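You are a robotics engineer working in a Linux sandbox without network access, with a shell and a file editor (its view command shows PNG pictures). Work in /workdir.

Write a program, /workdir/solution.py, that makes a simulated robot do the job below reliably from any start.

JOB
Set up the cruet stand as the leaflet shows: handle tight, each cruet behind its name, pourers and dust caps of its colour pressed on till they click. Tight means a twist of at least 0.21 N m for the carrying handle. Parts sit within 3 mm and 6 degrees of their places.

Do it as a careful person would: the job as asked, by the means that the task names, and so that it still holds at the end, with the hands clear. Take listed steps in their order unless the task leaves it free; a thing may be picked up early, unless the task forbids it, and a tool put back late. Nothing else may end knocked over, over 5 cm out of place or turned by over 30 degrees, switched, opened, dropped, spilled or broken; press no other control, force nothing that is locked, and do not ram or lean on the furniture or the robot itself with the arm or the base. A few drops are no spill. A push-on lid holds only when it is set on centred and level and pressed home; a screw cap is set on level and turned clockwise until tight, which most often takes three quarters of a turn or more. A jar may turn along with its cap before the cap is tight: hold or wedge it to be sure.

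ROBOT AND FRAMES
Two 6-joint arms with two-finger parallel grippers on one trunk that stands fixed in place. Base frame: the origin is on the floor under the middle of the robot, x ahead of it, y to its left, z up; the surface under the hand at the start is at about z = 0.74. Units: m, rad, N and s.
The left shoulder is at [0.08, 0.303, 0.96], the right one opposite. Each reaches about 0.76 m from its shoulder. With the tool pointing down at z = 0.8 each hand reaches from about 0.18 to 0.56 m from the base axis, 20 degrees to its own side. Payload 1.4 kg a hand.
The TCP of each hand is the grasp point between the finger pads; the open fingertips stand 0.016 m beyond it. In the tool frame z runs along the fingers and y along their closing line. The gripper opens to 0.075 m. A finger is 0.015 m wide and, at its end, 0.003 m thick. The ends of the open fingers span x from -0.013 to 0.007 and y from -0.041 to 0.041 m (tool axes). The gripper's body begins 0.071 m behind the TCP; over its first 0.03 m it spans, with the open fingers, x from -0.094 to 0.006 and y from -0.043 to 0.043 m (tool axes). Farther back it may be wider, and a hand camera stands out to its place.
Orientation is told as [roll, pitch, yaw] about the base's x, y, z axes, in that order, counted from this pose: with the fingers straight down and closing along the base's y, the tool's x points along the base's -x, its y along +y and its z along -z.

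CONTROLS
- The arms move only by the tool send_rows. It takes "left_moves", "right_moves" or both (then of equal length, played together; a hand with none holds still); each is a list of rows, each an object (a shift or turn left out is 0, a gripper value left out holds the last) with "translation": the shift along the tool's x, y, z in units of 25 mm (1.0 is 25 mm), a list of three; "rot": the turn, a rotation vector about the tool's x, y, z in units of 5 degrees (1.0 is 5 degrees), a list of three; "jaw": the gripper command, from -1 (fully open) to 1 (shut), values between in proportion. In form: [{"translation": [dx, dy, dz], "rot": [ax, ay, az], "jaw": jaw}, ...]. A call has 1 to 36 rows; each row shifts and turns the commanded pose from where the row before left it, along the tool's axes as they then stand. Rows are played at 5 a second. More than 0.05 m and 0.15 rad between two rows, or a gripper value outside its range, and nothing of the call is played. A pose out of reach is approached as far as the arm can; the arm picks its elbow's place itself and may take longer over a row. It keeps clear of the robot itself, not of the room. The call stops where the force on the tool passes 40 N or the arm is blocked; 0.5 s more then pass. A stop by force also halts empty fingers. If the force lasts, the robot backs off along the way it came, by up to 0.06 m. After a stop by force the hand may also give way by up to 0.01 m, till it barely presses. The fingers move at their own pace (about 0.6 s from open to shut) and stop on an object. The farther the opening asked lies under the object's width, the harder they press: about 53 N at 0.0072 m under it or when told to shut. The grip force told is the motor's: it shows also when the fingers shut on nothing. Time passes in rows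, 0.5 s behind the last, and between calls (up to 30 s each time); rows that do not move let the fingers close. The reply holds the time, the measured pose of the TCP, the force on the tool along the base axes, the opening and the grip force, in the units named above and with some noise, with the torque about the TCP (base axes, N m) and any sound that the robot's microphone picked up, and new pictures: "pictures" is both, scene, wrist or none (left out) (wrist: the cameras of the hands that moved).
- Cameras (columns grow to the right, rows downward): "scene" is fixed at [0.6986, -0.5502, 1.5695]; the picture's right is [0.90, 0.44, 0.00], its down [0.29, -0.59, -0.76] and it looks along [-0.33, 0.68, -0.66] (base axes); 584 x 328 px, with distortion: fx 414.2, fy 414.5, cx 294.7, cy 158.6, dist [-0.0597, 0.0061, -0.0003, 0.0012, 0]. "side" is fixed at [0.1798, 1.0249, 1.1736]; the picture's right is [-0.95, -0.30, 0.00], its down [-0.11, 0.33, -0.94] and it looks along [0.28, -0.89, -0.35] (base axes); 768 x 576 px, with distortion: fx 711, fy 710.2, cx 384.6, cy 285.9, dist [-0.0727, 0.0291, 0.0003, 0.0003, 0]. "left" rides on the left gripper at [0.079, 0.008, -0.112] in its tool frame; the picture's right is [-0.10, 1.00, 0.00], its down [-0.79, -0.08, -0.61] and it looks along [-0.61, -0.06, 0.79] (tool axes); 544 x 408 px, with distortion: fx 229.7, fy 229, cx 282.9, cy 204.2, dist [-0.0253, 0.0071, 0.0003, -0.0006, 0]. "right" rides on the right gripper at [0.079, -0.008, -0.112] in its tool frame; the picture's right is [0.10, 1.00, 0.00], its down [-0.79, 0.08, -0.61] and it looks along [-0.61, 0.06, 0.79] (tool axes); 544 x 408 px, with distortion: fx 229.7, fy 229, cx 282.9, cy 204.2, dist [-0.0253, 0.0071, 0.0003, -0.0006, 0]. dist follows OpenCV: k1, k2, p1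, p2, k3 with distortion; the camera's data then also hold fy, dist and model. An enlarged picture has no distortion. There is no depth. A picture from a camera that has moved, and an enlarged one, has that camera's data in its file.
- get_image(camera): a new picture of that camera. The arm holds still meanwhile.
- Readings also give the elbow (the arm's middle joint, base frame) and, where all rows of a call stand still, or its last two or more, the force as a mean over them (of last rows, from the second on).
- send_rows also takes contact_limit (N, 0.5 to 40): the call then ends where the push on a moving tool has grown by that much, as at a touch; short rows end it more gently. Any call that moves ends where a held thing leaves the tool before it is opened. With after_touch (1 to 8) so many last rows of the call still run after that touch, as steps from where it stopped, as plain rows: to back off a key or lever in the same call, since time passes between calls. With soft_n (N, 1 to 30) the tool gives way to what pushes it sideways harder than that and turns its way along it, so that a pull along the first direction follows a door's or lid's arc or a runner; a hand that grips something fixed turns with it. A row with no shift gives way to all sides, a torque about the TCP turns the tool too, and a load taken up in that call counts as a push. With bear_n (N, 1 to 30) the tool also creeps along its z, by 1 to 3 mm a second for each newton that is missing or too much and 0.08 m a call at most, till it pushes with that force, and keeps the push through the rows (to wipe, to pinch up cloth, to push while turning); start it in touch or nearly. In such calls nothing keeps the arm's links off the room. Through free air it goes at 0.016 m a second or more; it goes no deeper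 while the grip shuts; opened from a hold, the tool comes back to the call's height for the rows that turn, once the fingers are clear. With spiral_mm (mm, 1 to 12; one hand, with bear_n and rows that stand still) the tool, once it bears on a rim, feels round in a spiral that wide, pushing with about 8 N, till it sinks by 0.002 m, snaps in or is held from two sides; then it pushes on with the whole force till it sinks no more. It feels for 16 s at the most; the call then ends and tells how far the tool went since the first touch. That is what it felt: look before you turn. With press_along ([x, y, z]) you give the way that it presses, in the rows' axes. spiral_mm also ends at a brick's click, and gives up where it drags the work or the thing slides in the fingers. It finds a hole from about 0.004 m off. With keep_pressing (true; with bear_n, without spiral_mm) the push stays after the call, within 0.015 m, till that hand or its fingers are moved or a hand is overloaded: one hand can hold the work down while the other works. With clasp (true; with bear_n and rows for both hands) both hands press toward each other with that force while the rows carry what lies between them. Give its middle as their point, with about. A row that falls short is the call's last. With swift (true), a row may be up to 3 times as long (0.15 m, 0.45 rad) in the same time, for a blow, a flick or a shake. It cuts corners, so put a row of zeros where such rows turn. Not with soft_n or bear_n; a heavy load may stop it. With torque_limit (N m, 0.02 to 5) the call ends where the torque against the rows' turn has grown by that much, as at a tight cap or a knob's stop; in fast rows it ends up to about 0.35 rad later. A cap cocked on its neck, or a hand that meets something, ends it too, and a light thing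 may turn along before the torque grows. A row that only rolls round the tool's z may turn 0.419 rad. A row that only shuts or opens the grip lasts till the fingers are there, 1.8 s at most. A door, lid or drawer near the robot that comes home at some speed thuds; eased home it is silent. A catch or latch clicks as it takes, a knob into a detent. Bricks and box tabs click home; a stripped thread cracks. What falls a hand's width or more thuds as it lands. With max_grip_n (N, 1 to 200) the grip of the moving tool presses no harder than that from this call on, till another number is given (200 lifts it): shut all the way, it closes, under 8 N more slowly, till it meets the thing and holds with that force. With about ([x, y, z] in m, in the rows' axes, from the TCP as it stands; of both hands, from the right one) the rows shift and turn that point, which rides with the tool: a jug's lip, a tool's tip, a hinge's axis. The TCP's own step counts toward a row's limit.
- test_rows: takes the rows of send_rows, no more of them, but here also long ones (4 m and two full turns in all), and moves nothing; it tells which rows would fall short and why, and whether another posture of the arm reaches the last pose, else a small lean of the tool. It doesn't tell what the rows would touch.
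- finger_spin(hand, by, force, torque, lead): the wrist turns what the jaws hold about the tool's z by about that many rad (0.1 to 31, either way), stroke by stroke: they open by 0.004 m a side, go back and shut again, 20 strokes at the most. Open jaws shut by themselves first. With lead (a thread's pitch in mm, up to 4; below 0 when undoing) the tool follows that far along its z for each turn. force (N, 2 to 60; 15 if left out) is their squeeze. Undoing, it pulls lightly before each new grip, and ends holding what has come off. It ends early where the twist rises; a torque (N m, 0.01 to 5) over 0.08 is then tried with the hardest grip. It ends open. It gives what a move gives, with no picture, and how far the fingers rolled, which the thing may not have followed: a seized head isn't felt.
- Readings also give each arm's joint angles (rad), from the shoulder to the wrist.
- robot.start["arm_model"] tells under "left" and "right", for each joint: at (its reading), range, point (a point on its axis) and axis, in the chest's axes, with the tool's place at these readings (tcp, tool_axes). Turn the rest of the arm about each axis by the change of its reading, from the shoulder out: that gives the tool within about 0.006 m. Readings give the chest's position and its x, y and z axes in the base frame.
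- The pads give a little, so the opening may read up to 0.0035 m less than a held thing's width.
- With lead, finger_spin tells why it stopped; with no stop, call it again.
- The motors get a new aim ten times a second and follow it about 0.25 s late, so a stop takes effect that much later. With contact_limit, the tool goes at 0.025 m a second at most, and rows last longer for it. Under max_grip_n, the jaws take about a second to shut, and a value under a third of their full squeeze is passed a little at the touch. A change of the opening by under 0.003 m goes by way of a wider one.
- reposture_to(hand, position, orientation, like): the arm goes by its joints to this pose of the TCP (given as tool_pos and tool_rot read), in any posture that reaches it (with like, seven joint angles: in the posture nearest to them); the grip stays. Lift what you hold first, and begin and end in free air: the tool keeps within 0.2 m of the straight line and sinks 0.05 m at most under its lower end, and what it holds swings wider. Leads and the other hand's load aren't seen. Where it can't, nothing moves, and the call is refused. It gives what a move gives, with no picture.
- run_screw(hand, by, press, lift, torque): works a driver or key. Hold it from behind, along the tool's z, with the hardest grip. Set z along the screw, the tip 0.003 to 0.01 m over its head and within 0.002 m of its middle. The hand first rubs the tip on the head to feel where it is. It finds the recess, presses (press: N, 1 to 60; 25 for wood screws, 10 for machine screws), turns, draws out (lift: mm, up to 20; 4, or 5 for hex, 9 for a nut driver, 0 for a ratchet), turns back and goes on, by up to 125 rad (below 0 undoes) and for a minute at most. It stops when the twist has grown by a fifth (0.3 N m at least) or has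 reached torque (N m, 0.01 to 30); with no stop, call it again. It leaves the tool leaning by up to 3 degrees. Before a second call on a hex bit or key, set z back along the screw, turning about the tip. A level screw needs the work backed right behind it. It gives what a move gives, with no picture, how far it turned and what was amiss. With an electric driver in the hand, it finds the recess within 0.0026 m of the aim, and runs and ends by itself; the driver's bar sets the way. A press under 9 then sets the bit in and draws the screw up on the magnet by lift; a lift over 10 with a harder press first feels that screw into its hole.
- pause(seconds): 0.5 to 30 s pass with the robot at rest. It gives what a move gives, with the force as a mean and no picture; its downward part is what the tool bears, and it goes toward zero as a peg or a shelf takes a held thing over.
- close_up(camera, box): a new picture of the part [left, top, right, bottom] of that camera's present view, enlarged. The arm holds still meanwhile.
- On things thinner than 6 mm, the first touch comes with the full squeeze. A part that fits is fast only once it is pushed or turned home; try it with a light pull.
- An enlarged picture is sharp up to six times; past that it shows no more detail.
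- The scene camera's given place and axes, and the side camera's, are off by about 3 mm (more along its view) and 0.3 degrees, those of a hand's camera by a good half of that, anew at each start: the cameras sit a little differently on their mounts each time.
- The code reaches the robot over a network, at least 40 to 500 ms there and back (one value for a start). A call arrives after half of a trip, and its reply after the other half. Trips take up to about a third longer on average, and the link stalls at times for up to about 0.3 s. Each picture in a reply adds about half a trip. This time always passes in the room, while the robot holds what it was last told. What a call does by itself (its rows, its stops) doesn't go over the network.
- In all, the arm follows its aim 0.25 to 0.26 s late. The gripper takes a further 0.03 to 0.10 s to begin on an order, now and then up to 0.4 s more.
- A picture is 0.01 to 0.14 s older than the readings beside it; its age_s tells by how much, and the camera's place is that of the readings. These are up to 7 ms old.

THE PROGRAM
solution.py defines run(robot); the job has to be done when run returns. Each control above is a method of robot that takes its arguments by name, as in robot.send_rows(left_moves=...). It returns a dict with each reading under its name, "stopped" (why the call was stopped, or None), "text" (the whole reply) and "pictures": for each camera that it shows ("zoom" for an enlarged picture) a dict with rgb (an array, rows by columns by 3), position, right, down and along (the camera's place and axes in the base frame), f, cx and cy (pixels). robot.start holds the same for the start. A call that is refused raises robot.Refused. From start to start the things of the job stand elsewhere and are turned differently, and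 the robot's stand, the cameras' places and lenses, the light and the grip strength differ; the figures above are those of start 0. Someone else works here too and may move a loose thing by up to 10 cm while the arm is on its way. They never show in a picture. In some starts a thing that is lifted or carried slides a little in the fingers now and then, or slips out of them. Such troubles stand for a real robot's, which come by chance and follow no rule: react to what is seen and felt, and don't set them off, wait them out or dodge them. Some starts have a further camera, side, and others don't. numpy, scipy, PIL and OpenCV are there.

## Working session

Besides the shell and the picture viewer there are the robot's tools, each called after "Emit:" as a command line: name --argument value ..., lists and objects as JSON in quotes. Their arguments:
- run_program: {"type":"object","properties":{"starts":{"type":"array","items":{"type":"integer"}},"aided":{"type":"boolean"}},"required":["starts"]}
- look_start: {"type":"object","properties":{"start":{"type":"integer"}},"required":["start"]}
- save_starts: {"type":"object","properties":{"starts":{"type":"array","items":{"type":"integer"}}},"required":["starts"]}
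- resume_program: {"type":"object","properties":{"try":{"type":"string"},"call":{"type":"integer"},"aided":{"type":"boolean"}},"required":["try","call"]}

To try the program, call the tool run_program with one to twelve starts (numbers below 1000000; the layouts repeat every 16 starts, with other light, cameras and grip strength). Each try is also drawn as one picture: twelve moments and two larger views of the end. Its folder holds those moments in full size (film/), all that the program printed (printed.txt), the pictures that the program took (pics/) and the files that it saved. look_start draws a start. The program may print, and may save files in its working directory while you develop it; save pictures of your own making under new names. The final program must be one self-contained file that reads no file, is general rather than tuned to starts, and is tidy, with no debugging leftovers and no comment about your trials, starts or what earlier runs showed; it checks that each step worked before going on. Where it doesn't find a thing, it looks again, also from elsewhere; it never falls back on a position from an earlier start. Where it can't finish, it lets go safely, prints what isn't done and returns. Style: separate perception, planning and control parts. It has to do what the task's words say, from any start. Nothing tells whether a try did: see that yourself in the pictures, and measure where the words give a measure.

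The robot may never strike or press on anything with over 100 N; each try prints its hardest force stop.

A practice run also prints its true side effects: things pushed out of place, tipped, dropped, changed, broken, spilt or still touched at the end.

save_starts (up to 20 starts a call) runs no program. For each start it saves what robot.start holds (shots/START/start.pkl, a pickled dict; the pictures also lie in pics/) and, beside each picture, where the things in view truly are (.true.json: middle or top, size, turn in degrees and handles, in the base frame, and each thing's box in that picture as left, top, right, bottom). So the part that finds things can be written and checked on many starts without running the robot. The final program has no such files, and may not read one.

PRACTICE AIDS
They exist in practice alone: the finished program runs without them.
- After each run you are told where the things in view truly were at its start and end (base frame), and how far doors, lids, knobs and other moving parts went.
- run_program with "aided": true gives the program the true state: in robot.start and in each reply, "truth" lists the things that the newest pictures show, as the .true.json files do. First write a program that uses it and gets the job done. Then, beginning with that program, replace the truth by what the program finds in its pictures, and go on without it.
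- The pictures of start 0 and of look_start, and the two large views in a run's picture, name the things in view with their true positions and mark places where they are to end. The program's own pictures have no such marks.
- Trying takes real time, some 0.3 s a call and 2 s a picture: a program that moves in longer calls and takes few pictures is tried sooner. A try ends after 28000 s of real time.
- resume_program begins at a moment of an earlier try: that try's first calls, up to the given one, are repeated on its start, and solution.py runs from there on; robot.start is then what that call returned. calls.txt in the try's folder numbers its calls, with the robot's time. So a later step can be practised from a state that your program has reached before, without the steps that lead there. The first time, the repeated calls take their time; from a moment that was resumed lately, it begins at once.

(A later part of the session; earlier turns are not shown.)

```bash
cd /workdir && cat src/g_search.py src/h_plan.py
```

```text
# ======================================================================================
# Perception: searching wide views for a thing
# ======================================================================================

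SEARCH_AREA = np.array([[0.08, -0.75], [0.92, 0.75]])


def template(view, bodies):
    """Points that the bodies would show and points just beside them, with surfaces and signed weights."""
    corners = view.project(np.vstack([carry(pose, shape.skin) for shape, pose in bodies]))
    low, high = np.clip([corners.min(axis=0), corners.max(axis=0)], -view.size, 2 * view.size)
    step = max(np.sqrt(np.prod(high - low) / 600), 0.8)
    gap = max(1.5, 2 / step)
    pixels = np.stack(np.meshgrid(*(np.arange(a - 2 * gap * step, b + 2 * gap * step, step) for a, b in zip(low, high))), axis=-1)
    depth, surface = cast_rays(view, pixels, bodies)
    if np.isinf(depth).all():
        return np.zeros((0, 3)), np.zeros(0, int), np.zeros(0)
    distance, nearest = distance_transform_edt(np.isinf(depth), return_indices=True)
    depth, surface = depth[tuple(nearest)], surface[tuple(nearest)]
    points = view.pose[:3, 3] + view.rays(pixels) * depth[..., None]
    groups = []
    for region, count, total in ((distance == 0, 130, 1), ((distance > 0.7 * gap) & (distance <= 2 * gap), 70, -2)):
        chosen = np.flatnonzero(region)
        chosen = chosen[np.linspace(0, len(chosen) - 1, min(count, len(chosen))).astype(int)]
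        surfaces = surface.ravel()[chosen]
        weights = np.bincount(surfaces)[surfaces] ** -0.5
        groups.append((points.reshape(-1, 3)[chosen], surfaces, total * weights / weights.sum()))
    return tuple(np.concatenate(column) for column in zip(*groups))


class Evidence:
    """What a wide view shows beyond the table and the known bodies."""

    def __init__(self, view, known):
        self.view, self.charts = view, {}
        depth, surface = cast_rays(view, view.coarse_pixels(2), known)
        self.depth = np.minimum(view.enlarged(depth), view.blind)
        self.explained = view.surface_map(SURFACE['table'])
        for shown in np.unique(surface):
            region = view.enlarged(cv2.dilate(np.uint8(surface == shown), np.ones((3, 3))))
            self.explained = np.maximum(self.explained, region * view.surface_map(shown))

    def chart(self, surface):
        """How much better the surface explains each pixel than what is known does."""
        if surface not in self.charts:
            self.charts[surface] = self.view.surface_map(surface) - self.explained
        return self.charts[surface]

    def lookup(self, points):
        """The points' pixels (row, column) and whether they are in plain sight."""
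        local = carry(inverse(self.view.pose), points)
        pixels = self.view.centre + self.view.f * local[..., :2] / np.maximum(local[..., 2:], 0.01)
        columns, rows = np.moveaxis(np.clip(pixels + 0.5, 0, self.view.size - 1).astype(int), -1, 0)
        return rows, columns, self.view.shows(pixels) & (local[..., 2] > 0.03) & (local[..., 2] < self.depth[rows, columns] + 0.004)

    def promise(self, surface, points, size):
        """How much a patch of the surface of about that size (m) stands out at each point."""
        blur = np.clip(size / self.view.pixel_size(points.mean(axis=0)), 1, 20)
        near, far = (cv2.GaussianBlur(np.maximum(self.chart(surface), 0), (0, 0), k * blur) for k in (1, 3))
        rows, columns, seen = self.lookup(points)
        return seen * np.maximum(near - 0.8 * far, 0)[rows, columns]

    def scores(self, bodies, shifts):
        """For each shift of the bodies, from -1 (bare table) to 1: how plainly the view shows them there."""
        points, surfaces, weights = template(self.view, bodies)
        rows, columns, seen = self.lookup(points + shifts[:, None])
        values = np.zeros(seen.shape, np.float32)
        for surface in np.unique(surfaces):
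            group = surfaces == surface
            values[:, group] = self.chart(surface)[rows[:, group], columns[:, group]]
        return (np.where(weights > 0, values, np.maximum(values, 0)) * seen) @ weights


def square_grid(low, high, step):
    ticks = [np.arange(a, b + 1e-9, step) for a, b in zip(low, high)]
    return np.stack(np.meshgrid(*ticks, [0.0]), axis=-1).reshape(-1, 3)


def search(evidences, kind, rest, area=SEARCH_AREA, riders=()):
    """The best scores in the area, each with its pose, for a thing that rests in a given way.

    rest is its pose with its middle over the origin; riders are the shapes on it with their poses in its frame."""
    step = max(0.12 * kind.shape.radius, 3 * MM)
    first, last = kind.facing if lean_of(rest) < 0.5 else (0, 2 * np.pi)
    yaws = np.arange(first, last + 1e-6, 15 * DEG)

    def best_of(places, yaws, chosen):
        centre, found = places.mean(axis=0), []
        for yaw in yaws:
            pose = pose_of(centre, rot_z(yaw)) @ rest
            bodies = [(kind.shape, pose)] + [(shape, pose @ local) for shape, local in riders]
            scores = sum(evidences[index].scores(bodies, places - centre) for index in chosen)
            found.append((scores.max(), tuple(places[scores.argmax()]), yaw))
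        return max(found)

    places = square_grid(*area, step)
    promises = np.array([evidence.promise(kind.key, places + UP * carry(rest, kind.mark)[2], 2 * step) for evidence in evidences])
    promise = promises.sum(axis=0)
    cells = np.unique(np.floor(places / max(0.12, 8 * step)), axis=0, return_inverse=True)[1].ravel()
    likely = promise >= 0.15 * promise.max()
    rough = []
    for cell in sorted(np.unique(cells[likely]), key=lambda cell: promise[cells == cell].max())[-20:]:
        within = likely & (cells == cell)
        rough.append(best_of(places[within], yaws, np.argsort(promises[:, within].max(axis=1))[-3:]))
    results = []
    for found in sorted(rough)[-4:]:
        for share in (1 / 2, 1 / 6):
            _, place, yaw = found
            turns = yaw + np.arange(-2, 3) * share * 10 * DEG if len(yaws) > 1 else yaws
            found = best_of(square_grid((-3, -3), (3, 3), 1) * share * step + place, turns, range(len(evidences)))
        results.append((found[0], pose_of(found[1], rot_z(found[2])) @ rest))
    return sorted(results, key=lambda result: -result[0])


# ======================================================================================
# Planning: free room, routes, grasps and viewpoints
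# ======================================================================================

TRUNK = trunk_shape()
WALL_BEHIND_LEAFLET = Shape().solid_box(550, 50, 0, 700, y=270)
FAR = 0.03
GRIP_POINT = np.array([-1.5, 0, 10]) * MM
FINGER_ENDS = np.array([[6, 0, 16], [-8, 0, 16]]) * MM
MAX_OPENING, RELEASE_PLAY = 0.075, 0.012
HOVER, LEAD_IN = 0.045, 0.018
GRIPPER_BALLS = np.array([(-44, 0, -130), (-45, 0, -70), (-5, 0, -15), (70, 0, -120)]) * MM
BALL_RADII = np.array([42, 35, 48, 55, 55, 60, 55, 55, 55, 80, 50, 35]) * MM


def distance_to(things, points, within=FAR):
    """Distance from the points to the nearest of the things (shape, pose); exact up to 'within'."""
    flat = points.reshape(-1, 3)
    nearest = np.full(len(flat), within)
    for shape, pose in things:
        local = carry(inverse(pose), flat)
        near = np.nonzero(np.all((local > shape.low - within) & (local < shape.high + within), axis=1))[0]
        nearest[near] = np.minimum(nearest[near], shape.distance(local[near]))
    return nearest.reshape(points.shape[:-1])


def placed(parts):
    return [(part.shape, part.pose) for part in parts]


def sight(eyes, points, parts):
    """For each eye, the share of the points that no part hides."""
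    shares = np.linspace(0.02, 0.8, 28)[:, None, None, None] ** 1.5
    blocked = distance_to(placed(parts), points + shares * (eyes[:, None] - points), MM) < 0
    return 1 - blocked.any(axis=0).mean(axis=1)


def arm_balls(hand, poses):
    """Centres of the coarse balls (BALL_RADII) that fill the arm at each tool pose, from the wrist's on."""
    q = hand.angles_for(poses) + hand.joints.offset
    level = np.c_[np.cos(q[:, 0]), np.sin(q[:, 0]), np.zeros(len(q))]
    shoulder, pitch = q[:, 1:2], q[:, 1:4].sum(axis=1, keepdims=True) - np.pi
    ahead, above = level * np.cos(pitch) - UP * np.sin(pitch), level * np.sin(pitch) + UP * np.cos(pitch)
    wrist = poses[:, :3, 3] - poses[:, :3, :3] @ WRIST_TO_TCP
    bend = wrist + WRIST_DROP * above
    elbow = hand.root.position + level * (SHOULDER_OUT + UPPER_ARM * np.sin(shoulder)) + UP * UPPER_ARM * np.cos(shoulder)
    links = [wrist + 0.065 * ahead, wrist - 0.03 * ahead] + [bend + share * (elbow - bend) for share in (0, 0.33, 0.66, 1)]
    links += [elbow + share * (hand.root.position - elbow) for share in (0.33, 0.66)]
    return np.stack(links + [poses[:, :3, 3] + poses[:, :3, :3] @ ball for ball in GRIPPER_BALLS], axis=1)


class Room:
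    """The room that a hand has among the obstacles, with a given opening and with what it carries.
    The other arm counts at the tool poses given for it."""

    def __init__(self, hand, obstacles, opening, load=None, other_at=None):
        self.hand, self.things = hand, placed(obstacles) + [(TRUNK, np.eye(4))]
        self.things += [(WALL_BEHIND_LEAFLET, thing.pose) for thing in obstacles if thing.kind is KINDS['leaflet']]
        self.spheres = gripper_spheres(round(opening / MM))
        if load is not None:
            skin = carry(load.local, load.shape.skin)
            self.spheres = np.vstack([self.spheres, np.c_[skin, np.zeros(len(skin))]])
        self.tips = np.nonzero(self.spheres[:, 2] > -0.005)[0]
        self.other_arm = None if other_at is None else arm_balls(hand.other, np.array(other_at))

    def arm_gap(self, balls):
        gaps = norm(balls[:, :, None, None] - self.other_arm) - BALL_RADII[:, None, None] - BALL_RADII
        return gaps.min(axis=(1, 2, 3), initial=1.0)

    def clearance(self, poses, support=None):
        """Least distance to anything at each tool pose, up to FAR; -1 out of reach.
        Given a support's height, the fingertips may come close to that level."""
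        result = np.full(len(poses), -1.0)
        reached = joint_margin(self.hand.angles_for(poses)) > 0.03
        poses = poses[reached]
        balls = arm_balls(self.hand, poses)
        points = self.spheres[:, :3] @ poses[:, :3, :3].transpose(0, 2, 1) + poses[:, None, :3, 3]
        if support is not None:
            heights = points[:, self.tips, 2] - support
            points[:, self.tips, 2] += np.where((heights > 0.002) & (heights < 0.012), 0.012 - heights, 0)
        points, radii = np.concatenate([points, balls[:, :3]], axis=1), np.r_[self.spheres[:, 3], BALL_RADII[:3]]
        gaps = np.minimum(distance_to(self.things, points, FAR + 0.02), points[..., 2] - TABLE_Z) - radii
        result[reached] = np.minimum(np.where(gaps + radii >= FAR + 0.02, FAR, gaps).min(axis=1), FAR)
        if self.other_arm is not None:
            result[reached] = np.minimum(result[reached], self.arm_gap(balls))
        return result


def heading_of(hand, pose):
    """The azimuth of the tool, counted the way the wrist can turn."""
    reach = pose[:3, 3] - hand.root.position
    azimuth = np.arctan2(reach[1], reach[0])
    return azimuth + wrap(np.arctan2(-pose[0, 1], pose[1, 1]) - azimuth)


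def blend(hand, start, end, shares):
    """Poses between two; a held thing that is upright at both stays upright."""
    headings = [heading_of(hand, pose) for pose in (start, end)]
    first, last = (rot_z(-heading) @ pose[:3, :3] for heading, pose in zip(headings, (start, end)))
    tip = vector_of(last @ first.T)
    return np.array([pose_of(start[:3, 3] + share * (end[:3, 3] - start[:3, 3]),
                             rot_z(np.interp(share, (0, 1), headings)) @ rot_of(share * tip) @ first) for share in shares])


def span(hand, start, end):
    """About how far the farthest part of the hand travels between two poses."""
    turn = abs(heading_of(hand, end) - heading_of(hand, start)) + abs(lean_of(end) - lean_of(start))
    return norm(end[:3, 3] - start[:3, 3]) + 0.12 * turn


def straight(hand, start, end, step):
    count = int(np.ceil(span(hand, start, end) / step + 1e-6))
    return blend(hand, start, end, np.arange(1, count + 1) / count)


def plan_route(room, start, goal, rng):
    """Corner poses of a free way to the goal, or None. Near its ends it may be as tight as they are."""
    hand = room.hand
    ends = np.array([start, goal])
    tight = room.clearance(ends)
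    if tight[1] == -1:
        return None

    def free(poses, margin):
        from_ends = norm(poses[:, None, :3, 3] - ends[:, :3, 3])
        needed = np.minimum(margin, (np.maximum(tight, -0.01) - 0.002 + 0.25 * from_ends).min(axis=1))
        return (room.clearance(poses) >= needed) | ((tight[0] == -1) & (from_ends[:, 0] < 0.03))

    for margin, samples in ((0.022, 0), (0.022, 120), (0.014, 200), (0.008, 250)):
        nodes = [raised(pose, height) for pose in ends for height in (0.03, 0.06, 0.11)]
        for pose in blend(hand, start, goal, rng.choice([0, 0.3, 0.5, 0.7, 1], samples)):
            position = rng.uniform(ends[:, :3, 3].min(axis=0) - 0.13, ends[:, :3, 3].max(axis=0) + 0.13)
            position[2] = TABLE_Z + rng.uniform(0.08, 0.30)
            nodes.append(pose_of(position, rot_z(rng.normal(0, 0.3)) @ pose[:3, :3] @ rot_y(rng.normal(0, 0.12))))
        nodes = np.array(nodes)
        nodes = np.concatenate([ends, nodes[free(nodes, margin + 0.004)][:70]])
        headings = np.array([heading_of(hand, node) for node in nodes])
        costs = norm(nodes[:, None, :3, 3] - nodes[:, :3, 3]) + 0.05 * np.abs(headings[:, None] - headings) + 0.03
        checked = set()
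        for _ in range(250):
            before = dijkstra(costs, directed=False, indices=1, return_predecessors=True)[1]
            way = [0]
            while before[way[-1]] >= 0:
                way.append(before[way[-1]])
            if len(way) == 1:
                break
            for a, b in set(zip(way, way[1:])) - checked:
                if not free(straight(hand, nodes[a], nodes[b], 0.012), margin).all():
                    costs[a, b] = costs[b, a] = 0
                    break
                checked.add((a, b))
            else:
                return nodes[way[1:]]
    return None


def grasp_on(kind, tilt, offset=0.0):
    """The tool's pose in a part's frame: closing across it, with the fingertips down to its floor."""
    rotation = tool_rotation(0, tilt)
    drop = -((FINGER_ENDS - GRIP_POINT) @ rotation[2]).min()
    return pose_of((offset, 0, kind.floor + drop) - rotation @ GRIP_POINT, rotation)


def spins_of(kind):
    return np.array([spin(angle) for angle in np.arange(0, 2 * np.pi - 1e-6, kind.symmetry or 10 * DEG)])


def backed_off(pose, distance):
    """The pose drawn away from what lies between the fingers: upward and back along them."""
    return shifted(pose, unit(UP - pose[:3, 2]) * distance)


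def comfort(hand, poses, clearance, wanted=0.012):
    """A cost, 0 at best, for poses that are tight or near the joints' limits; inf where they won't do."""
    margin = joint_margin(hand.angles_for(poses))
    cost = 3 * np.maximum(1 - clearance / wanted, 0) ** 2 + 2 * np.maximum(1 - margin / 0.3, 0) ** 2
    return np.where(clearance > 0.002, cost, np.inf)


def sweep_costs(room, poses, moves, support=None):
    """The worst comfort of each pose over some moves from it."""
    costs = np.zeros(len(poses))
    for move in moves:
        open_ = np.nonzero(np.isfinite(costs))[0]
        if len(open_):
            moved = np.array([move(pose) for pose in poses[open_]])
            costs[open_] = np.maximum(costs[open_], comfort(room.hand, moved, room.clearance(moved, support)))
    return costs


def approach_opening(kind):
    return min(kind.width + 0.018, MAX_OPENING)


def pick_costs(hand, part, grasp, others):
    """Tool poses from all sides for one grasp of a loose part, and their costs."""
    poses = part.pose @ spins_of(part.kind) @ grasp
    room = Room(hand, others, approach_opening(part.kind))
    moves = [lambda pose, d=d: backed_off(pose, d) for d in (0, 0.02, HOVER)]
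    moves += [lambda pose: raised(pose, part.kind.lift)]
    costs = sweep_costs(room, poses, moves, max(part.position[2], TABLE_Z) if lean_of(part.pose) < 0.5 else TABLE_Z)
    eyes = np.array([backed_off(pose, HOVER) for pose in poses]) @ hand.camera.local[:, 3]
    marks = carry(part.pose @ grasp, np.array([[x, y, 0.006] for x in (-0.006, 0.006) for y in (-0.006, 0.006)]))
    return poses, costs + 0.7 * (1 - sight(eyes[:, :3], marks, others))


def place_costs(hand, part, grasp, seat, others):
    """The costs of putting the part on its seat from each side."""
    poses = seat.pose @ spins_of(part.kind) @ grasp
    room = Room(hand, others, part.kind.width + RELEASE_PLAY)
    moves = [lambda pose, d=d: raised(pose, d) for d in (0, seat.depth / 2, seat.depth + LEAD_IN)]
    moves += [lambda pose, d=d: backed_off(pose, d) for d in (0.02, HOVER)]
    costs = sweep_costs(room, poses, moves)
    eyes = poses @ hand.camera.local[:, 3] + np.r_[UP * seat.depth, 0]
    marks = seat.mouth + np.array([[x, y, 0] for x in (-0.01, 0.01) for y in (-0.01, 0.01)])
    return costs + 0.7 * (1 - sight(eyes[:, :3], marks, [other for other in others if other is not seat.host]))


def best_side(hand, part, grasp, seat, others):
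    """The part's turns on its seat that the hand goes through, the angle of that clockwise stroke, and its cost."""
    spins, costs = spins_of(part.kind), place_costs(hand, part, grasp, seat, others)
    best = (spins[:1], 0.0, np.inf)
    for first in np.nonzero(np.isfinite(costs))[0]:
        for steps in range(4, 19) if seat.screwed else [0]:
            stroke = (first - np.arange(steps + 1)) % len(costs)
            cost = costs[stroke].max() / 2 + costs[stroke].mean() / 2 + (8 / steps if steps else 0)
            if cost < best[2]:
                best = (spins[stroke[::4]], steps * 2 * np.pi / len(costs), cost)
    return best


def plan_transfer(hands, part, seat, others):
    """The hand and the grasp that suit both taking and seating the part, with the tool's poses at the seat; or None."""
    best, least = None, np.inf
    choices = sorted((1.5 * (tilt - seat.best_tilt) ** 2 + 20 * abs(offset), tilt, offset)
                     for tilt in np.arange(-1.05, 1.6, 0.15) for offset in part.kind.offsets)
    for (cost, tilt, offset), hand in product(choices, hands):
        if cost < least:
            grasp = grasp_on(part.kind, tilt, offset)
            poses, costs = pick_costs(hand, part, grasp, others)
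            cost += costs.min()
        if cost < least:
            sides, _, placing = best_side(hand, part, grasp, seat, others)
            cost += placing
        if cost < least:
            best, least = (hand, inverse(part.pose) @ poses[costs.argmin()], seat.pose @ sides @ grasp), cost
    return best


def plan_overlook(room, pose):
    """The pose raised toward the height at which the hand clears any loose thing, as far as there is room."""
    lowest = (carry(pose, room.spheres[:, :3])[:, 2] - room.spheres[:, 3]).min()
    poses = np.array([raised(pose, rise) for rise in np.linspace(max(TABLE_Z + 0.15 - lowest, 0), 0, 6)])
    return poses[np.argmax(np.r_[room.clearance(poses[:-1]) > 0.012, True])]


def view_poses(hand, target, distances):
    """Tool poses that show the target clear of the fingers, with their lines of sight and distances."""
    mount = hand.camera.local
    rotations = np.array([tool_rotation(azimuth, tilt) for azimuth in np.arange(24) * np.pi / 12 for tilt in np.arange(6) * 0.2])
    rotations, distances = np.repeat(rotations, len(distances), axis=0), np.tile(distances, len(rotations))
    lines = rotations @ mount[:3, :3] @ unit(np.array([0, -0.38, 1]))
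    poses = np.tile(np.eye(4), (len(lines), 1, 1))
    poses[:, :3, :3], poses[:, :3, 3] = rotations, target - lines * distances[:, None] - rotations @ mount[:3, 3]
    reached = joint_margin(hand.angles_for(poses)) > 0.05
    return poses[reached], lines[reached], distances[reached]


def sameness(lines, target, eyes):
    """How nearly each line of sight repeats those from the eyes."""
    return sum(np.exp(-(norm(lines - unit(target - eye)) / 0.45) ** 2) for eye in eyes)


def best_view(room, poses, costs, marks, things):
    hand = room.hand
    costs = costs + [span(hand, hand.tool.pose, pose) for pose in poses]
    costs += comfort(hand, poses, room.clearance(poses) - 0.012, 0.018)
    usable = np.nonzero(np.isfinite(costs))[0]
    hidden = 1 - sight((poses[usable] @ hand.camera.local[:, 3])[:, :3], marks, things)
    return poses[usable[np.argmin(costs[usable] + 3 * hidden)]] if len(usable) else None


def plan_view(hand, part, things, seen_from=(), lowest=TABLE_Z):
    """A tool pose near the present one that shows the part well, from a side not used yet; or None."""
    target = carry(part.pose, part.shape.middle)
    poses, lines, distances = view_poses(hand, target, max(0.17, 2.3 * part.shape.radius) * 1.25 ** np.arange(7))
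    costs = 1.5 * np.log(distances) + 2 * sameness(lines, target, seen_from) + np.where(poses[:, 2, 3] > lowest, 0, np.inf)
    marks = carry(part.pose, part.shape.skin[::max(1, len(part.shape.skin) // 12)]) + UP * 0.002
    room = Room(hand, things, hand.opening, other_at=[hand.other.tool.pose])
    return best_view(room, poses, costs, marks, [thing for thing in things if thing is not part])


def plan_lookout(hand, seat, things, working_poses):
    """A tool pose out of the other arm's way, from which to watch the seat across that hand's line of sight."""
    room = Room(hand, things, hand.opening, other_at=[hand.other.tool.pose, *working_poses])
    poses, lines, distances = view_poses(hand, seat.mouth, np.arange(0.3, 0.85, 0.05))
    gaps = room.arm_gap(arm_balls(hand, poses))
    costs = 1.5 * np.log(distances) + 3 * np.maximum(1 - gaps / 0.1, 0) ** 2 + np.where(poses[:, 2, 3] > 0.93, 0, np.inf)
    costs += 3 * sameness(lines, seat.mouth, [hand.other.camera.position])
    marks = seat.mouth + np.array([[x, y, z] for x in (-1, 1) for y in (-1, 1) for z in (-1, 2)]) * 0.008
    return best_view(room, poses, costs, marks, [thing for thing in things if thing not in (seat.host, hand.other.load)])


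def plan_retreat(hand, working_poses):
    """Where the hand is to wait while the other goes through these poses: where it is, if that leaves room."""
    other, side = hand.other, np.sign(hand.root.position[1])
    corners = [other.tool.pose, *working_poses]
    way = np.concatenate([straight(other, start, end, 0.05) for start, end in zip(corners, corners[1:])])
    places = [hand.tool.pose]
    for azimuth in side * np.array([0, 0.45, 0.9]):
        places.append(pose_of(hand.root.position + rot_z(azimuth) @ (0.2, 0, 0.04), tool_rotation(azimuth, 0)))
    gaps = Room(hand, [], hand.opening, other_at=[*way, *(raised(pose, 0.08) for pose in way)]).arm_gap(arm_balls(hand, np.array(places)))
    return places[np.argmax(np.minimum(gaps, 0.05))]
```

```bash
cd /workdir && cat src/i_hand.py src/j_world.py
```

```text
# ======================================================================================
# Control: one arm. Its joints are springs with friction, so each aim is the wanted angle
# plus a lead for the friction plus the twist that gives the wanted force.
# ======================================================================================

STIFFNESS = np.array([80, 80, 80, 10, 10, 10.0])
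FRICTION_LEAD = np.array([3.5, 11, 6, 5, 3, 4]) * 1e-3
LEAST_STEP = np.array([0.6, 0.4, 0.6, 2, 2, 3]) * 1e-3


class Setback(Exception):
    """A step went wrong in a way that another try may put right."""


class Eye:
    """A fixed camera."""

    def __init__(self, robot, belief, name):
        self.robot, self.name, self.lens = robot, name, View(robot.start['pictures'][name])
        self.camera = Frame(belief, None, self.lens.pose, spread(3.5, 0.3))

    def picture(self, points=None, margin=8):
        """A new view, enlarged round the points if there are any."""
        if points is None:
            reply = self.robot.get_image(camera=self.name)
        else:
            self.lens.pose = self.camera.pose
            pixels = self.lens.project(points)
            low = np.clip(pixels.min(axis=0) - margin, 0, self.lens.size - 60)
            high = np.clip(pixels.max(axis=0) + margin, low + 60, self.lens.size)
            reply = self.robot.close_up(camera=self.name, box=[int(v) for v in (*low, *high)])
        view = View(reply['pictures'][self.name if points is None else 'zoom'], self.lens.cast)
        self.take_in_picture(reply, view)
        view.pose = self.camera.pose
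        return view

    def take_in_picture(self, reply, view):
        pass


class Hand(Eye):
    """An arm with its gripper and its camera."""

    def __init__(self, robot, belief, name):
        super().__init__(robot, belief, name)
        self.root_as_read = pose_of((0.06, 0.3 if name == 'left' else -0.3, 0.96))
        self.root = Frame(belief, None, self.root_as_read, spread(10, (0.4, 0.4, 0.01)))
        as_read = self.pose_in(robot.start)
        self.joints = Joints(belief, self.root, arm_angles(inverse(self.root_as_read) @ as_read))
        self.tool = Frame(belief, self.joints, np.eye(4), spread((1, 1, 2.5), 0.05))
        self.mount_as_read = inverse(as_read) @ self.lens.pose
        self.camera.attach(self.tool, self.mount_as_read, spread(1.7, 0.2))
        self.aim, self.bias, self.friction = self.joints.reading, np.zeros(6), FRICTION_LEAD
        self.heading, self.load, self.other, self.sounds = np.zeros(6), None, None, ''
        self.take_in(robot.start)

    def pose_in(self, reply):
        rotation = Rotation.from_euler('xyz', reply[self.name + '_tool_rot']).as_matrix() @ TOOL_DOWN
        return pose_of(reply[self.name + '_tool_pos'], rotation)

    def read(self, as_read):
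        self.joints.read(arm_angles(inverse(self.root_as_read) @ as_read))

    def take_in(self, reply):
        self.read(self.pose_in(reply))
        self.opening = reply[self.name + '_gripper_width']
        self.tool.shape = gripper_shape(round(self.opening / MM, 1))

    def angles_for(self, poses):
        """What the joints read when the tool truly stands at these poses."""
        return arm_angles(inverse(self.root.pose) @ poses @ inverse(self.tool.local)) - self.joints.offset

    def jacobian(self, q, point):
        axes = np.kron(np.eye(2), self.root.pose[:3, :3])
        return axes @ arm_jacobian(q + self.joints.offset, carry(inverse(self.root.pose), point))

    def send(self, aims, jaw=None, **limits):
        rows = []
        for aim in np.clip(np.reshape(aims, (-1, 6)), JOINT_LOW - 0.1 * (np.arange(6) < 3), JOINT_HIGH):
            change = aim - self.aim
            step = step_between(arm_chain(self.aim)[0], arm_chain(aim)[0])
            count = int(max(norm(step[:3]) / 0.042, norm(step[3:]) / 0.13)) + 1
            for _ in range(count):
                step = inverse(arm_chain(self.aim)[0]) @ arm_chain(self.aim + change / count)[0]
                rows.append({'translation': (step[:3, 3] / 0.025).tolist(), 'rot': (vector_of(step[:3, :3]) / (5 * DEG)).tolist()})
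                self.aim = self.aim + change / count
        if jaw is not None:
            rows = rows or [{}]
            rows[0]['jaw'] = float(np.clip(1 - 2 * jaw / MAX_OPENING, -1, 1))
        for first in range(0, len(rows), 36):
            self.reply = self.robot.send_rows(**{self.name + '_moves': rows[first:first + 36]}, **limits)
            self.take_in(self.reply)
            self.sounds += str(self.reply.get('heard', ''))
            if self.reply['stopped']:
                self.aim = self.joints.reading
                raise Setback('the %s arm was stopped: %s' % (self.name, self.reply['stopped']))

    def drive(self, path, pushes=None, at=None, **options):
        """Moves the joints along a path; pushes are the forces and torques to exert at a point meanwhile."""
        aims, before = [], self.joints.reading
        wrenches = np.zeros((len(path), 6)) if pushes is None else np.broadcast_to(pushes, (len(path), 6))
        for q, wrench in zip(path, wrenches):
            self.heading = np.clip(self.heading + (q - before) / LEAST_STEP, -1, 1)
            torque = self.jacobian(q, self.tool.position if at is None else at).T @ wrench
            if self.load is not None:
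                tcp = (self.root.pose @ arm_chain(q + self.joints.offset)[0])[:3, 3]
                torque = torque + self.jacobian(q, tcp)[2] * self.load.kind.weight
            aims.append(q + self.bias + self.heading * self.friction + torque / STIFFNESS)
            before = q
        self.send(aims, **options)
        miss = path[-1] - self.joints.reading
        if pushes is None:
            learnt = np.clip(miss, -0.012, 0.012)
            self.bias = np.clip(self.bias + 0.5 * learnt, -0.05, 0.05)
            self.friction = np.clip(self.friction + 0.15 * self.heading * learnt, 0.4 * FRICTION_LEAD, 2 * FRICTION_LEAD)
        return miss

    def move(self, target, step=0.03, **options):
        return self.drive(self.angles_for(straight(self, self.tool.pose, target, step)), **options)

    def grip(self, opening):
        self.send([], opening)

    def grips(self, part):
        return abs(self.opening - part.kind.width + 0.0015) < 0.003

    def twist(self, axis):
        """The torque about an upright axis that resists a clockwise turn."""
        force, moment = (np.array(self.reply[self.name + key]) for key in ('_force', '_moment'))
        return (moment + np.cross(self.tool.position - axis, force))[2]

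    def error(self, target, point):
        """Shift of a point (tool frame) and turn that would bring the tool to the target."""
        return np.r_[carry(target, point) - carry(self.tool.pose, point), step_between(self.tool.pose, target)[3:]]

    def nudge(self, target, point, wrist=True, rows=1, **options):
        """A small move toward the target; the wrist, whose joints jerk most, can be left at rest."""
        q, error = self.joints.reading, self.error(target, point)
        count = 6 if wrist else 3
        change = np.linalg.solve(self.jacobian(q, carry(self.tool.pose, point))[:count, :count], error[:count])
        if not wrist:
            self.heading[3:] = 0
        self.drive(q + np.outer(np.arange(1, rows + 1) / rows, np.pad(change, (0, 6 - count))), **options)

    def settle(self, target, point, sideways, height, turn=1.0 * DEG, tries=8):
        """Brings a point of the tool within these bounds of its place; tells whether it got there."""
        for tried in range(tries + 1):
            error = self.error(target, point)
            turned = norm(error[3:]) > turn
            if norm(error[:2]) < sideways and abs(error[2]) < height and not turned:
                return True
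            if tried < tries:
                self.nudge(target, point, wrist=turned, rows=1 + int(norm(error[:3]) / 0.008))
        return False

    def relax(self):
        """Stops pushing on whatever the hand touches."""
        self.heading = np.zeros(6)
        self.drive([self.joints.reading] * 2, np.zeros(6))

    def press(self, point, force, sway=0.0):
        """Pushes down at a point, swaying round once and a half if asked to."""
        angles = np.arange(12) * np.pi / 4 if sway else []
        pushes = [(sway * np.cos(a), sway * np.sin(a), -force, 0, 0, 0) for a in angles] + [(0, 0, -force, 0, 0, 0)] * 2
        self.heading = np.zeros(6)
        self.drive([self.joints.reading] * len(pushes), pushes, point)

    def take_in_picture(self, reply, view):
        self.sounds += str(reply.get('heard', ''))
        self.read(view.pose @ inverse(self.mount_as_read))


# ======================================================================================
# Perception: what is known of the table
# ======================================================================================

ORDER = ['guard', 'handle', 'green cruet', 'red cruet', 'green pourer', 'red pourer', 'green cap', 'red cap']
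HANDLE_SEAT, THREAD_START, CAP_SEAT = 82, 87, 32
GOOD_FIT, GOOD_SCORE = 0.4, 0.25
ON_TABLE, FALLEN = spread((4, 4, 0.1), (0.1, 0.1, 3)), spread((4, 4, 1.5), 5)


class Part(Frame):
    """A thing on the table. It is lost until a picture has shown it; fast: clicked on or screwed tight."""

    def __init__(self, belief, name):
        self.name, self.kind, self.lost, self.fast, self.origin = name, KINDS[name], True, False, None
        super().__init__(belief, None, np.eye(4), ON_TABLE, self.kind.shape)

    @property
    def skin(self):
        return carry(self.pose, self.shape.skin)

    def put(self, parent, pose, covariance):
        self.attach(parent, pose if parent is None else inverse(parent.pose) @ pose, covariance)
        self.lost = False

    def rides_on(self, frame):
        return self.parent is frame or isinstance(self.parent, Part) and self.parent.rides_on(frame)


class Seat:
    """A part's place on its host. depth: the way down (mm) from where the two first meet; tip: how far
    the part reaches below its origin; guide: what it passes through first."""

    def __init__(self, host, local, depth, best_tilt=0.3, tip=0, guide=None, screwed=False, clicks=False):
        self.host, self.local, self.depth, self.tip = host, local, depth * MM, -UP * tip * MM
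        self.best_tilt, self.guide, self.screwed, self.clicks = best_tilt, guide, screwed, clicks

    @property
    def pose(self):
        return self.host.pose @ self.local

    @property
    def mouth(self):
        mouth = carry(self.pose, self.tip + UP * self.depth)
        if self.guide is not None:
            holes = carry(self.guide.pose, np.array([[x, 0, GUARD_HEIGHT] for x in (-WELL_X, WELL_X)]) * MM)
            mouth[:2] = holes[norm(holes - mouth).argmin(), :2]
        return mouth

    def offset(self, part):
        return carry(inverse(self.pose), carry(part.pose, self.tip)) - self.tip

    def height(self, part):
        return self.offset(part)[2]

    def target(self, part, height):
        """The part's pose at this height over the seat, turned as nearly as may be like it is now."""
        yaw = yaw_of(inverse(self.pose) @ part.pose)
        yaw -= wrap(yaw, part.kind.symmetry) if part.kind.symmetry else 0
        way = self.mouth - carry(self.pose, self.tip)
        return shifted(self.pose @ spin(yaw), np.r_[way[:2] * np.clip(height / max(self.depth, MM), 0, 1), height])

    def engages(self, part):
        return norm(self.offset(part)[:2]) < 0.006 and -0.008 < self.height(part) < self.depth - 0.004

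    def holds(self, part, turn):
        """Whether the part is home, to within that turn."""
        if part.lost or part.parent is not self.host or (self.screwed or self.clicks) and not part.fast:
            return False
        return norm(self.offset(part)) < 0.0026 and norm(step_between(part.pose, self.target(part, 0))[3:]) < turn


def spare_seat(base, part, pose):
    """A place on the table or in the rack at which to put a part down."""
    return Seat(base, inverse(base.pose) @ pose, 0)


def plan_detour(hands, part, seat, base, others):
    """A pose on the table from which the part can go to its seat, and the transfer that takes it there; or None."""
    parent, local, now = part.parent, part.local, part.pose
    middle = carry(now, part.shape.middle)
    inward = unit((np.array([0.36, 0, 0]) - middle) * (1, 1, 0))
    for shift, angle in product((0, 0.06, 0.12, 0.2, 0.3), np.array([0, 60, -60, 120, -120]) * DEG):
        spot = shifted(pose_of(middle) @ spin(angle) @ pose_of(-middle) @ now, shift * inward)
        spot[2, 3] += TABLE_Z - carry(spot, part.shape.skin)[:, 2].min()
        steady = lean_of(spot) > 0.5 or 'standing' in part.kind.rests
        if steady and distance_to(placed(others), carry(spot, part.shape.skin)).min() > 0.02:
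            part.parent, part.local = None, spot
            onward = plan_transfer(hands, part, seat, others)
            part.parent, part.local = parent, local
            transfer = onward and plan_transfer(hands, part, spare_seat(base, part, spot), others)
            if transfer:
                return spot, transfer
    return None


def plan_seats(parts):
    """Where each part belongs, as the leaflet shows it."""
    base, at = parts['base'], lambda x, z: pose_of(np.array([x, 0, z]) * MM)
    seats = {'guard': Seat(base, at(0, POST_SHOULDER), STUD_TOP - POST_SHOULDER, 0.2),
             'handle': Seat(base, at(0, HANDLE_SEAT), STUD_TOP - HANDLE_SEAT, 0.1, screwed=True)}
    for colour, x in (('green', -WELL_X), ('red', WELL_X)):
        cruet, pourer = parts[colour + ' cruet'], parts[colour + ' pourer']
        seats[cruet.name] = Seat(base, at(x, WELL_FLOOR), POST_SHOULDER + GUARD_HEIGHT - WELL_FLOOR, 0.4, guide=parts['guard'])
        seats[pourer.name] = Seat(cruet, at(0, CRUET_HEIGHT), PLUG_LENGTH, tip=PLUG_LENGTH, clicks=True)
        seats[colour + ' cap'] = Seat(pourer, at(0, CAP_SEAT), SPOUT_TOP - CAP_SEAT, clicks=True)
    return {parts[name]: seats[name] for name in ORDER}


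class World:
    def __init__(self, robot):
        self.belief = Belief()
        self.parts = {name: Part(self.belief, name) for name in KINDS}
        self.base, self.seats = self.parts['base'], plan_seats(self.parts)
        self.hands = [Hand(robot, self.belief, name) for name in ('left', 'right')]
        self.hands[0].other, self.hands[1].other = self.hands[::-1]
        self.eyes = [Eye(robot, self.belief, name) for name in ('scene', 'side') if name in robot.start['pictures']] + self.hands

    def others(self, *parts):
        return [other for other in self.parts.values() if other not in parts and not other.lost]

    def fit(self, view, camera, bodies):
        """Fits the bodies in a view, leaving out those that don't fit; gives the quality of each that shows."""
        scenery, qualities = [*self.others(), *(hand.tool for hand in self.hands)], {}
        while bodies:
            saved = self.belief.save()
            found = fit_view(self.belief, view, camera, bodies, scenery)
            qualities.update(found)
            if min(found.values(), default=1) >= GOOD_FIT:
                break
            self.belief.restore(saved)
            bodies = [body for body in found if found[body] > min(found.values())]
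        view.pose = camera.pose
        return qualities

    def enlarged_view(self, eye, body, points):
        middle = points.mean(axis=0)
        doubt = np.sqrt(np.trace(self.belief.doubt(body, eye.camera, middle)))
        return eye.picture(points, 6 + 1.5 * doubt * eye.lens.f / norm(middle - eye.camera.position))

    def sees(self, eye, part):
        """Measures a part in an enlarged picture; tells whether it is there."""
        return self.fit(self.enlarged_view(eye, part, part.skin), eye.camera, [part]).get(part, 0) >= GOOD_FIT

    def track(self, eyes, bodies, points):
        """Measures bodies that may have shifted, in each eye's enlarged picture of the points.

        Tells for each whether it fits in any picture; None if it shows in none."""
        seen = dict.fromkeys(bodies)
        for body in bodies:
            body.loosen(spread(0.5, 0.6) if body.parent in [hand.tool for hand in self.hands] else spread(*body.kind.play))
        for eye in eyes:
            view, before = self.enlarged_view(eye, bodies[0], points), self.belief.save()
            found = self.fit(view, eye.camera, bodies)
            strays = [body for body in found if found[body] < GOOD_FIT and not seen[body]]
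            if strays:
                after = self.belief.save()
                self.belief.restore(before)
                for body in strays:
                    body.loosen(spread((5, 5, 0), (0, 0, 4)) if body.parent is None else spread(4, 6))
                again = self.fit(view, eye.camera, bodies)
                if sum(again.values()) > sum(found.values()) + 0.15 and any(again.get(body, 0) >= GOOD_FIT for body in strays):
                    found = again
                else:
                    self.belief.restore(after)
            seen.update({body: bool(seen[body]) or quality >= GOOD_FIT for body, quality in found.items()})
        return seen

    def wide_view(self, eye):
        """A whole picture, with the depth at which the arms block it."""
        view = eye.picture()
        pixels = view.coarse_pixels(4)
        blind = np.minimum(cast_rays(view, pixels, [(hand.tool.shape, hand.tool.pose) for hand in self.hands])[0], 9)
        for hand in self.hands:
            balls = arm_balls(hand, hand.tool.pose[None])[0]
            for ball, radius, depth in zip(balls, BALL_RADII, carry(inverse(view.pose), balls)[:, 2]):
                if hand is not eye and depth > radius:
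                    covered = norm(pixels - view.project(ball)) < view.f * radius / depth
                    blind[covered] = np.minimum(blind[covered], depth)
        view.eye, view.blind = eye, view.enlarged(cv2.erode(blind, np.ones((3, 3))))
        return view

    def evidence_on(self, part, views):
        """The views' evidence for a part among all else that is known, and what rides on the part."""
        riders = [other for other in self.others() if other.rides_on(part)]
        known = placed(self.others(part, *riders))
        return [Evidence(view, known) for view in views], [(rider.shape, inverse(part.pose) @ rider.pose) for rider in riders]

    def has_moved(self, part, views):
        """Whether the views show bare table in the part's place, or show the part beside it."""
        evidences, _ = self.evidence_on(part, views)
        shifts = square_grid((-20, -20), (20, 20), 1) * 0.006
        scores = sum(evidence.scores([(part.shape, part.pose)], shifts) for evidence in evidences)
        here = scores[norm(shifts) < 0.009].max()
        return here < -0.2 or scores.max() > max(here, 0) + GOOD_SCORE

    def sightings(self, part, evidences, riders, way):
        """Scores and poses that the evidence offers for a part that rests in a given way."""
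        rack, area = self.parts['rack'], SEARCH_AREA
        if way == 'in the rack':
            area = rack.position[:2] + [[-0.08], [0.08]]
        found = search(evidences, part.kind, part.kind.rests[way], area, riders)
        return [(score, pose) for score, pose in found if score > GOOD_SCORE]

    def find(self, part, views):
        """Searches the views for a thing as it stands at the outset."""
        evidences, riders = self.evidence_on(part, views)
        for way in part.kind.rests:
            for _, pose in self.sightings(part, evidences, riders, way) if way != 'lying' else ():
                return part.put(None, pose, ON_TABLE)

    def find_again(self, part, views):
        """Searches fresh views for a thing that may have been moved or dropped, and measures it from close."""
        evidences, riders = self.evidence_on(part, views)
        scores = lambda pose: [evidence.scores([(part.shape, pose)], np.zeros((1, 3)))[0] for evidence in evidences]
        guesses = [(score, pose, None) for way in part.kind.rests for score, pose in self.sightings(part, evidences, riders, way)]
        seat = self.seats.get(part)
        if seat is not None and not seat.host.lost:
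            poses = [raised(seat.pose, height) for height in np.arange(0, seat.depth + 0.003, 0.003)]
            guesses.append(max(((sum(scores(pose)), pose, seat.host) for pose in poses), key=lambda guess: guess[0]))
        guesses = sorted((guess for guess in guesses if guess[0] > GOOD_SCORE), key=lambda guess: -guess[0])
        part.lost, last_known = True, (part.parent, part.pose)
        for _ in range(3):
            if not guesses:
                break
            middle = carry(guesses[0][1], part.shape.middle)
            near = lambda guess: norm(carry(guess[1], part.shape.middle) - middle) < part.shape.radius
            rivals, guesses = [guess[1:] for guess in guesses if near(guess)], [guess for guess in guesses if not near(guess)]
            flip = pose_of(middle) @ spin(np.pi) @ pose_of(-middle)
            rivals += [(flip @ pose, host) for pose, host in rivals if lean_of(pose) > 0.5]
            sharpness = [score / view.pixel_size(middle) for score, view in zip(scores(rivals[0][0]), views)]
            if self.choose(part, rivals, views[int(np.argmax(sharpness))].eye):
                return
        part.attach(None, last_known[1], ON_TABLE)

    def choose(self, part, rivals, eye):
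        """Keeps that of the rival poses, each with its host, which an enlarged picture bears out best."""
        view = eye.picture(np.vstack([carry(pose, part.shape.skin) for pose, _ in rivals]), 12)
        outcomes, before = [], self.belief.save()
        for pose, host in rivals:
            self.belief.restore(before)
            part.put(host, pose, ON_TABLE if host is None and lean_of(pose) < 0.5 else FALLEN)
            outcomes.append((self.fit(view, eye.camera, [part]).get(part, 0), host, self.belief.save()))
        quality, part.parent, after = max(outcomes, key=lambda outcome: outcome[0])
        self.belief.restore(after)
        part.lost = quality < GOOD_FIT
        return not part.lost
```

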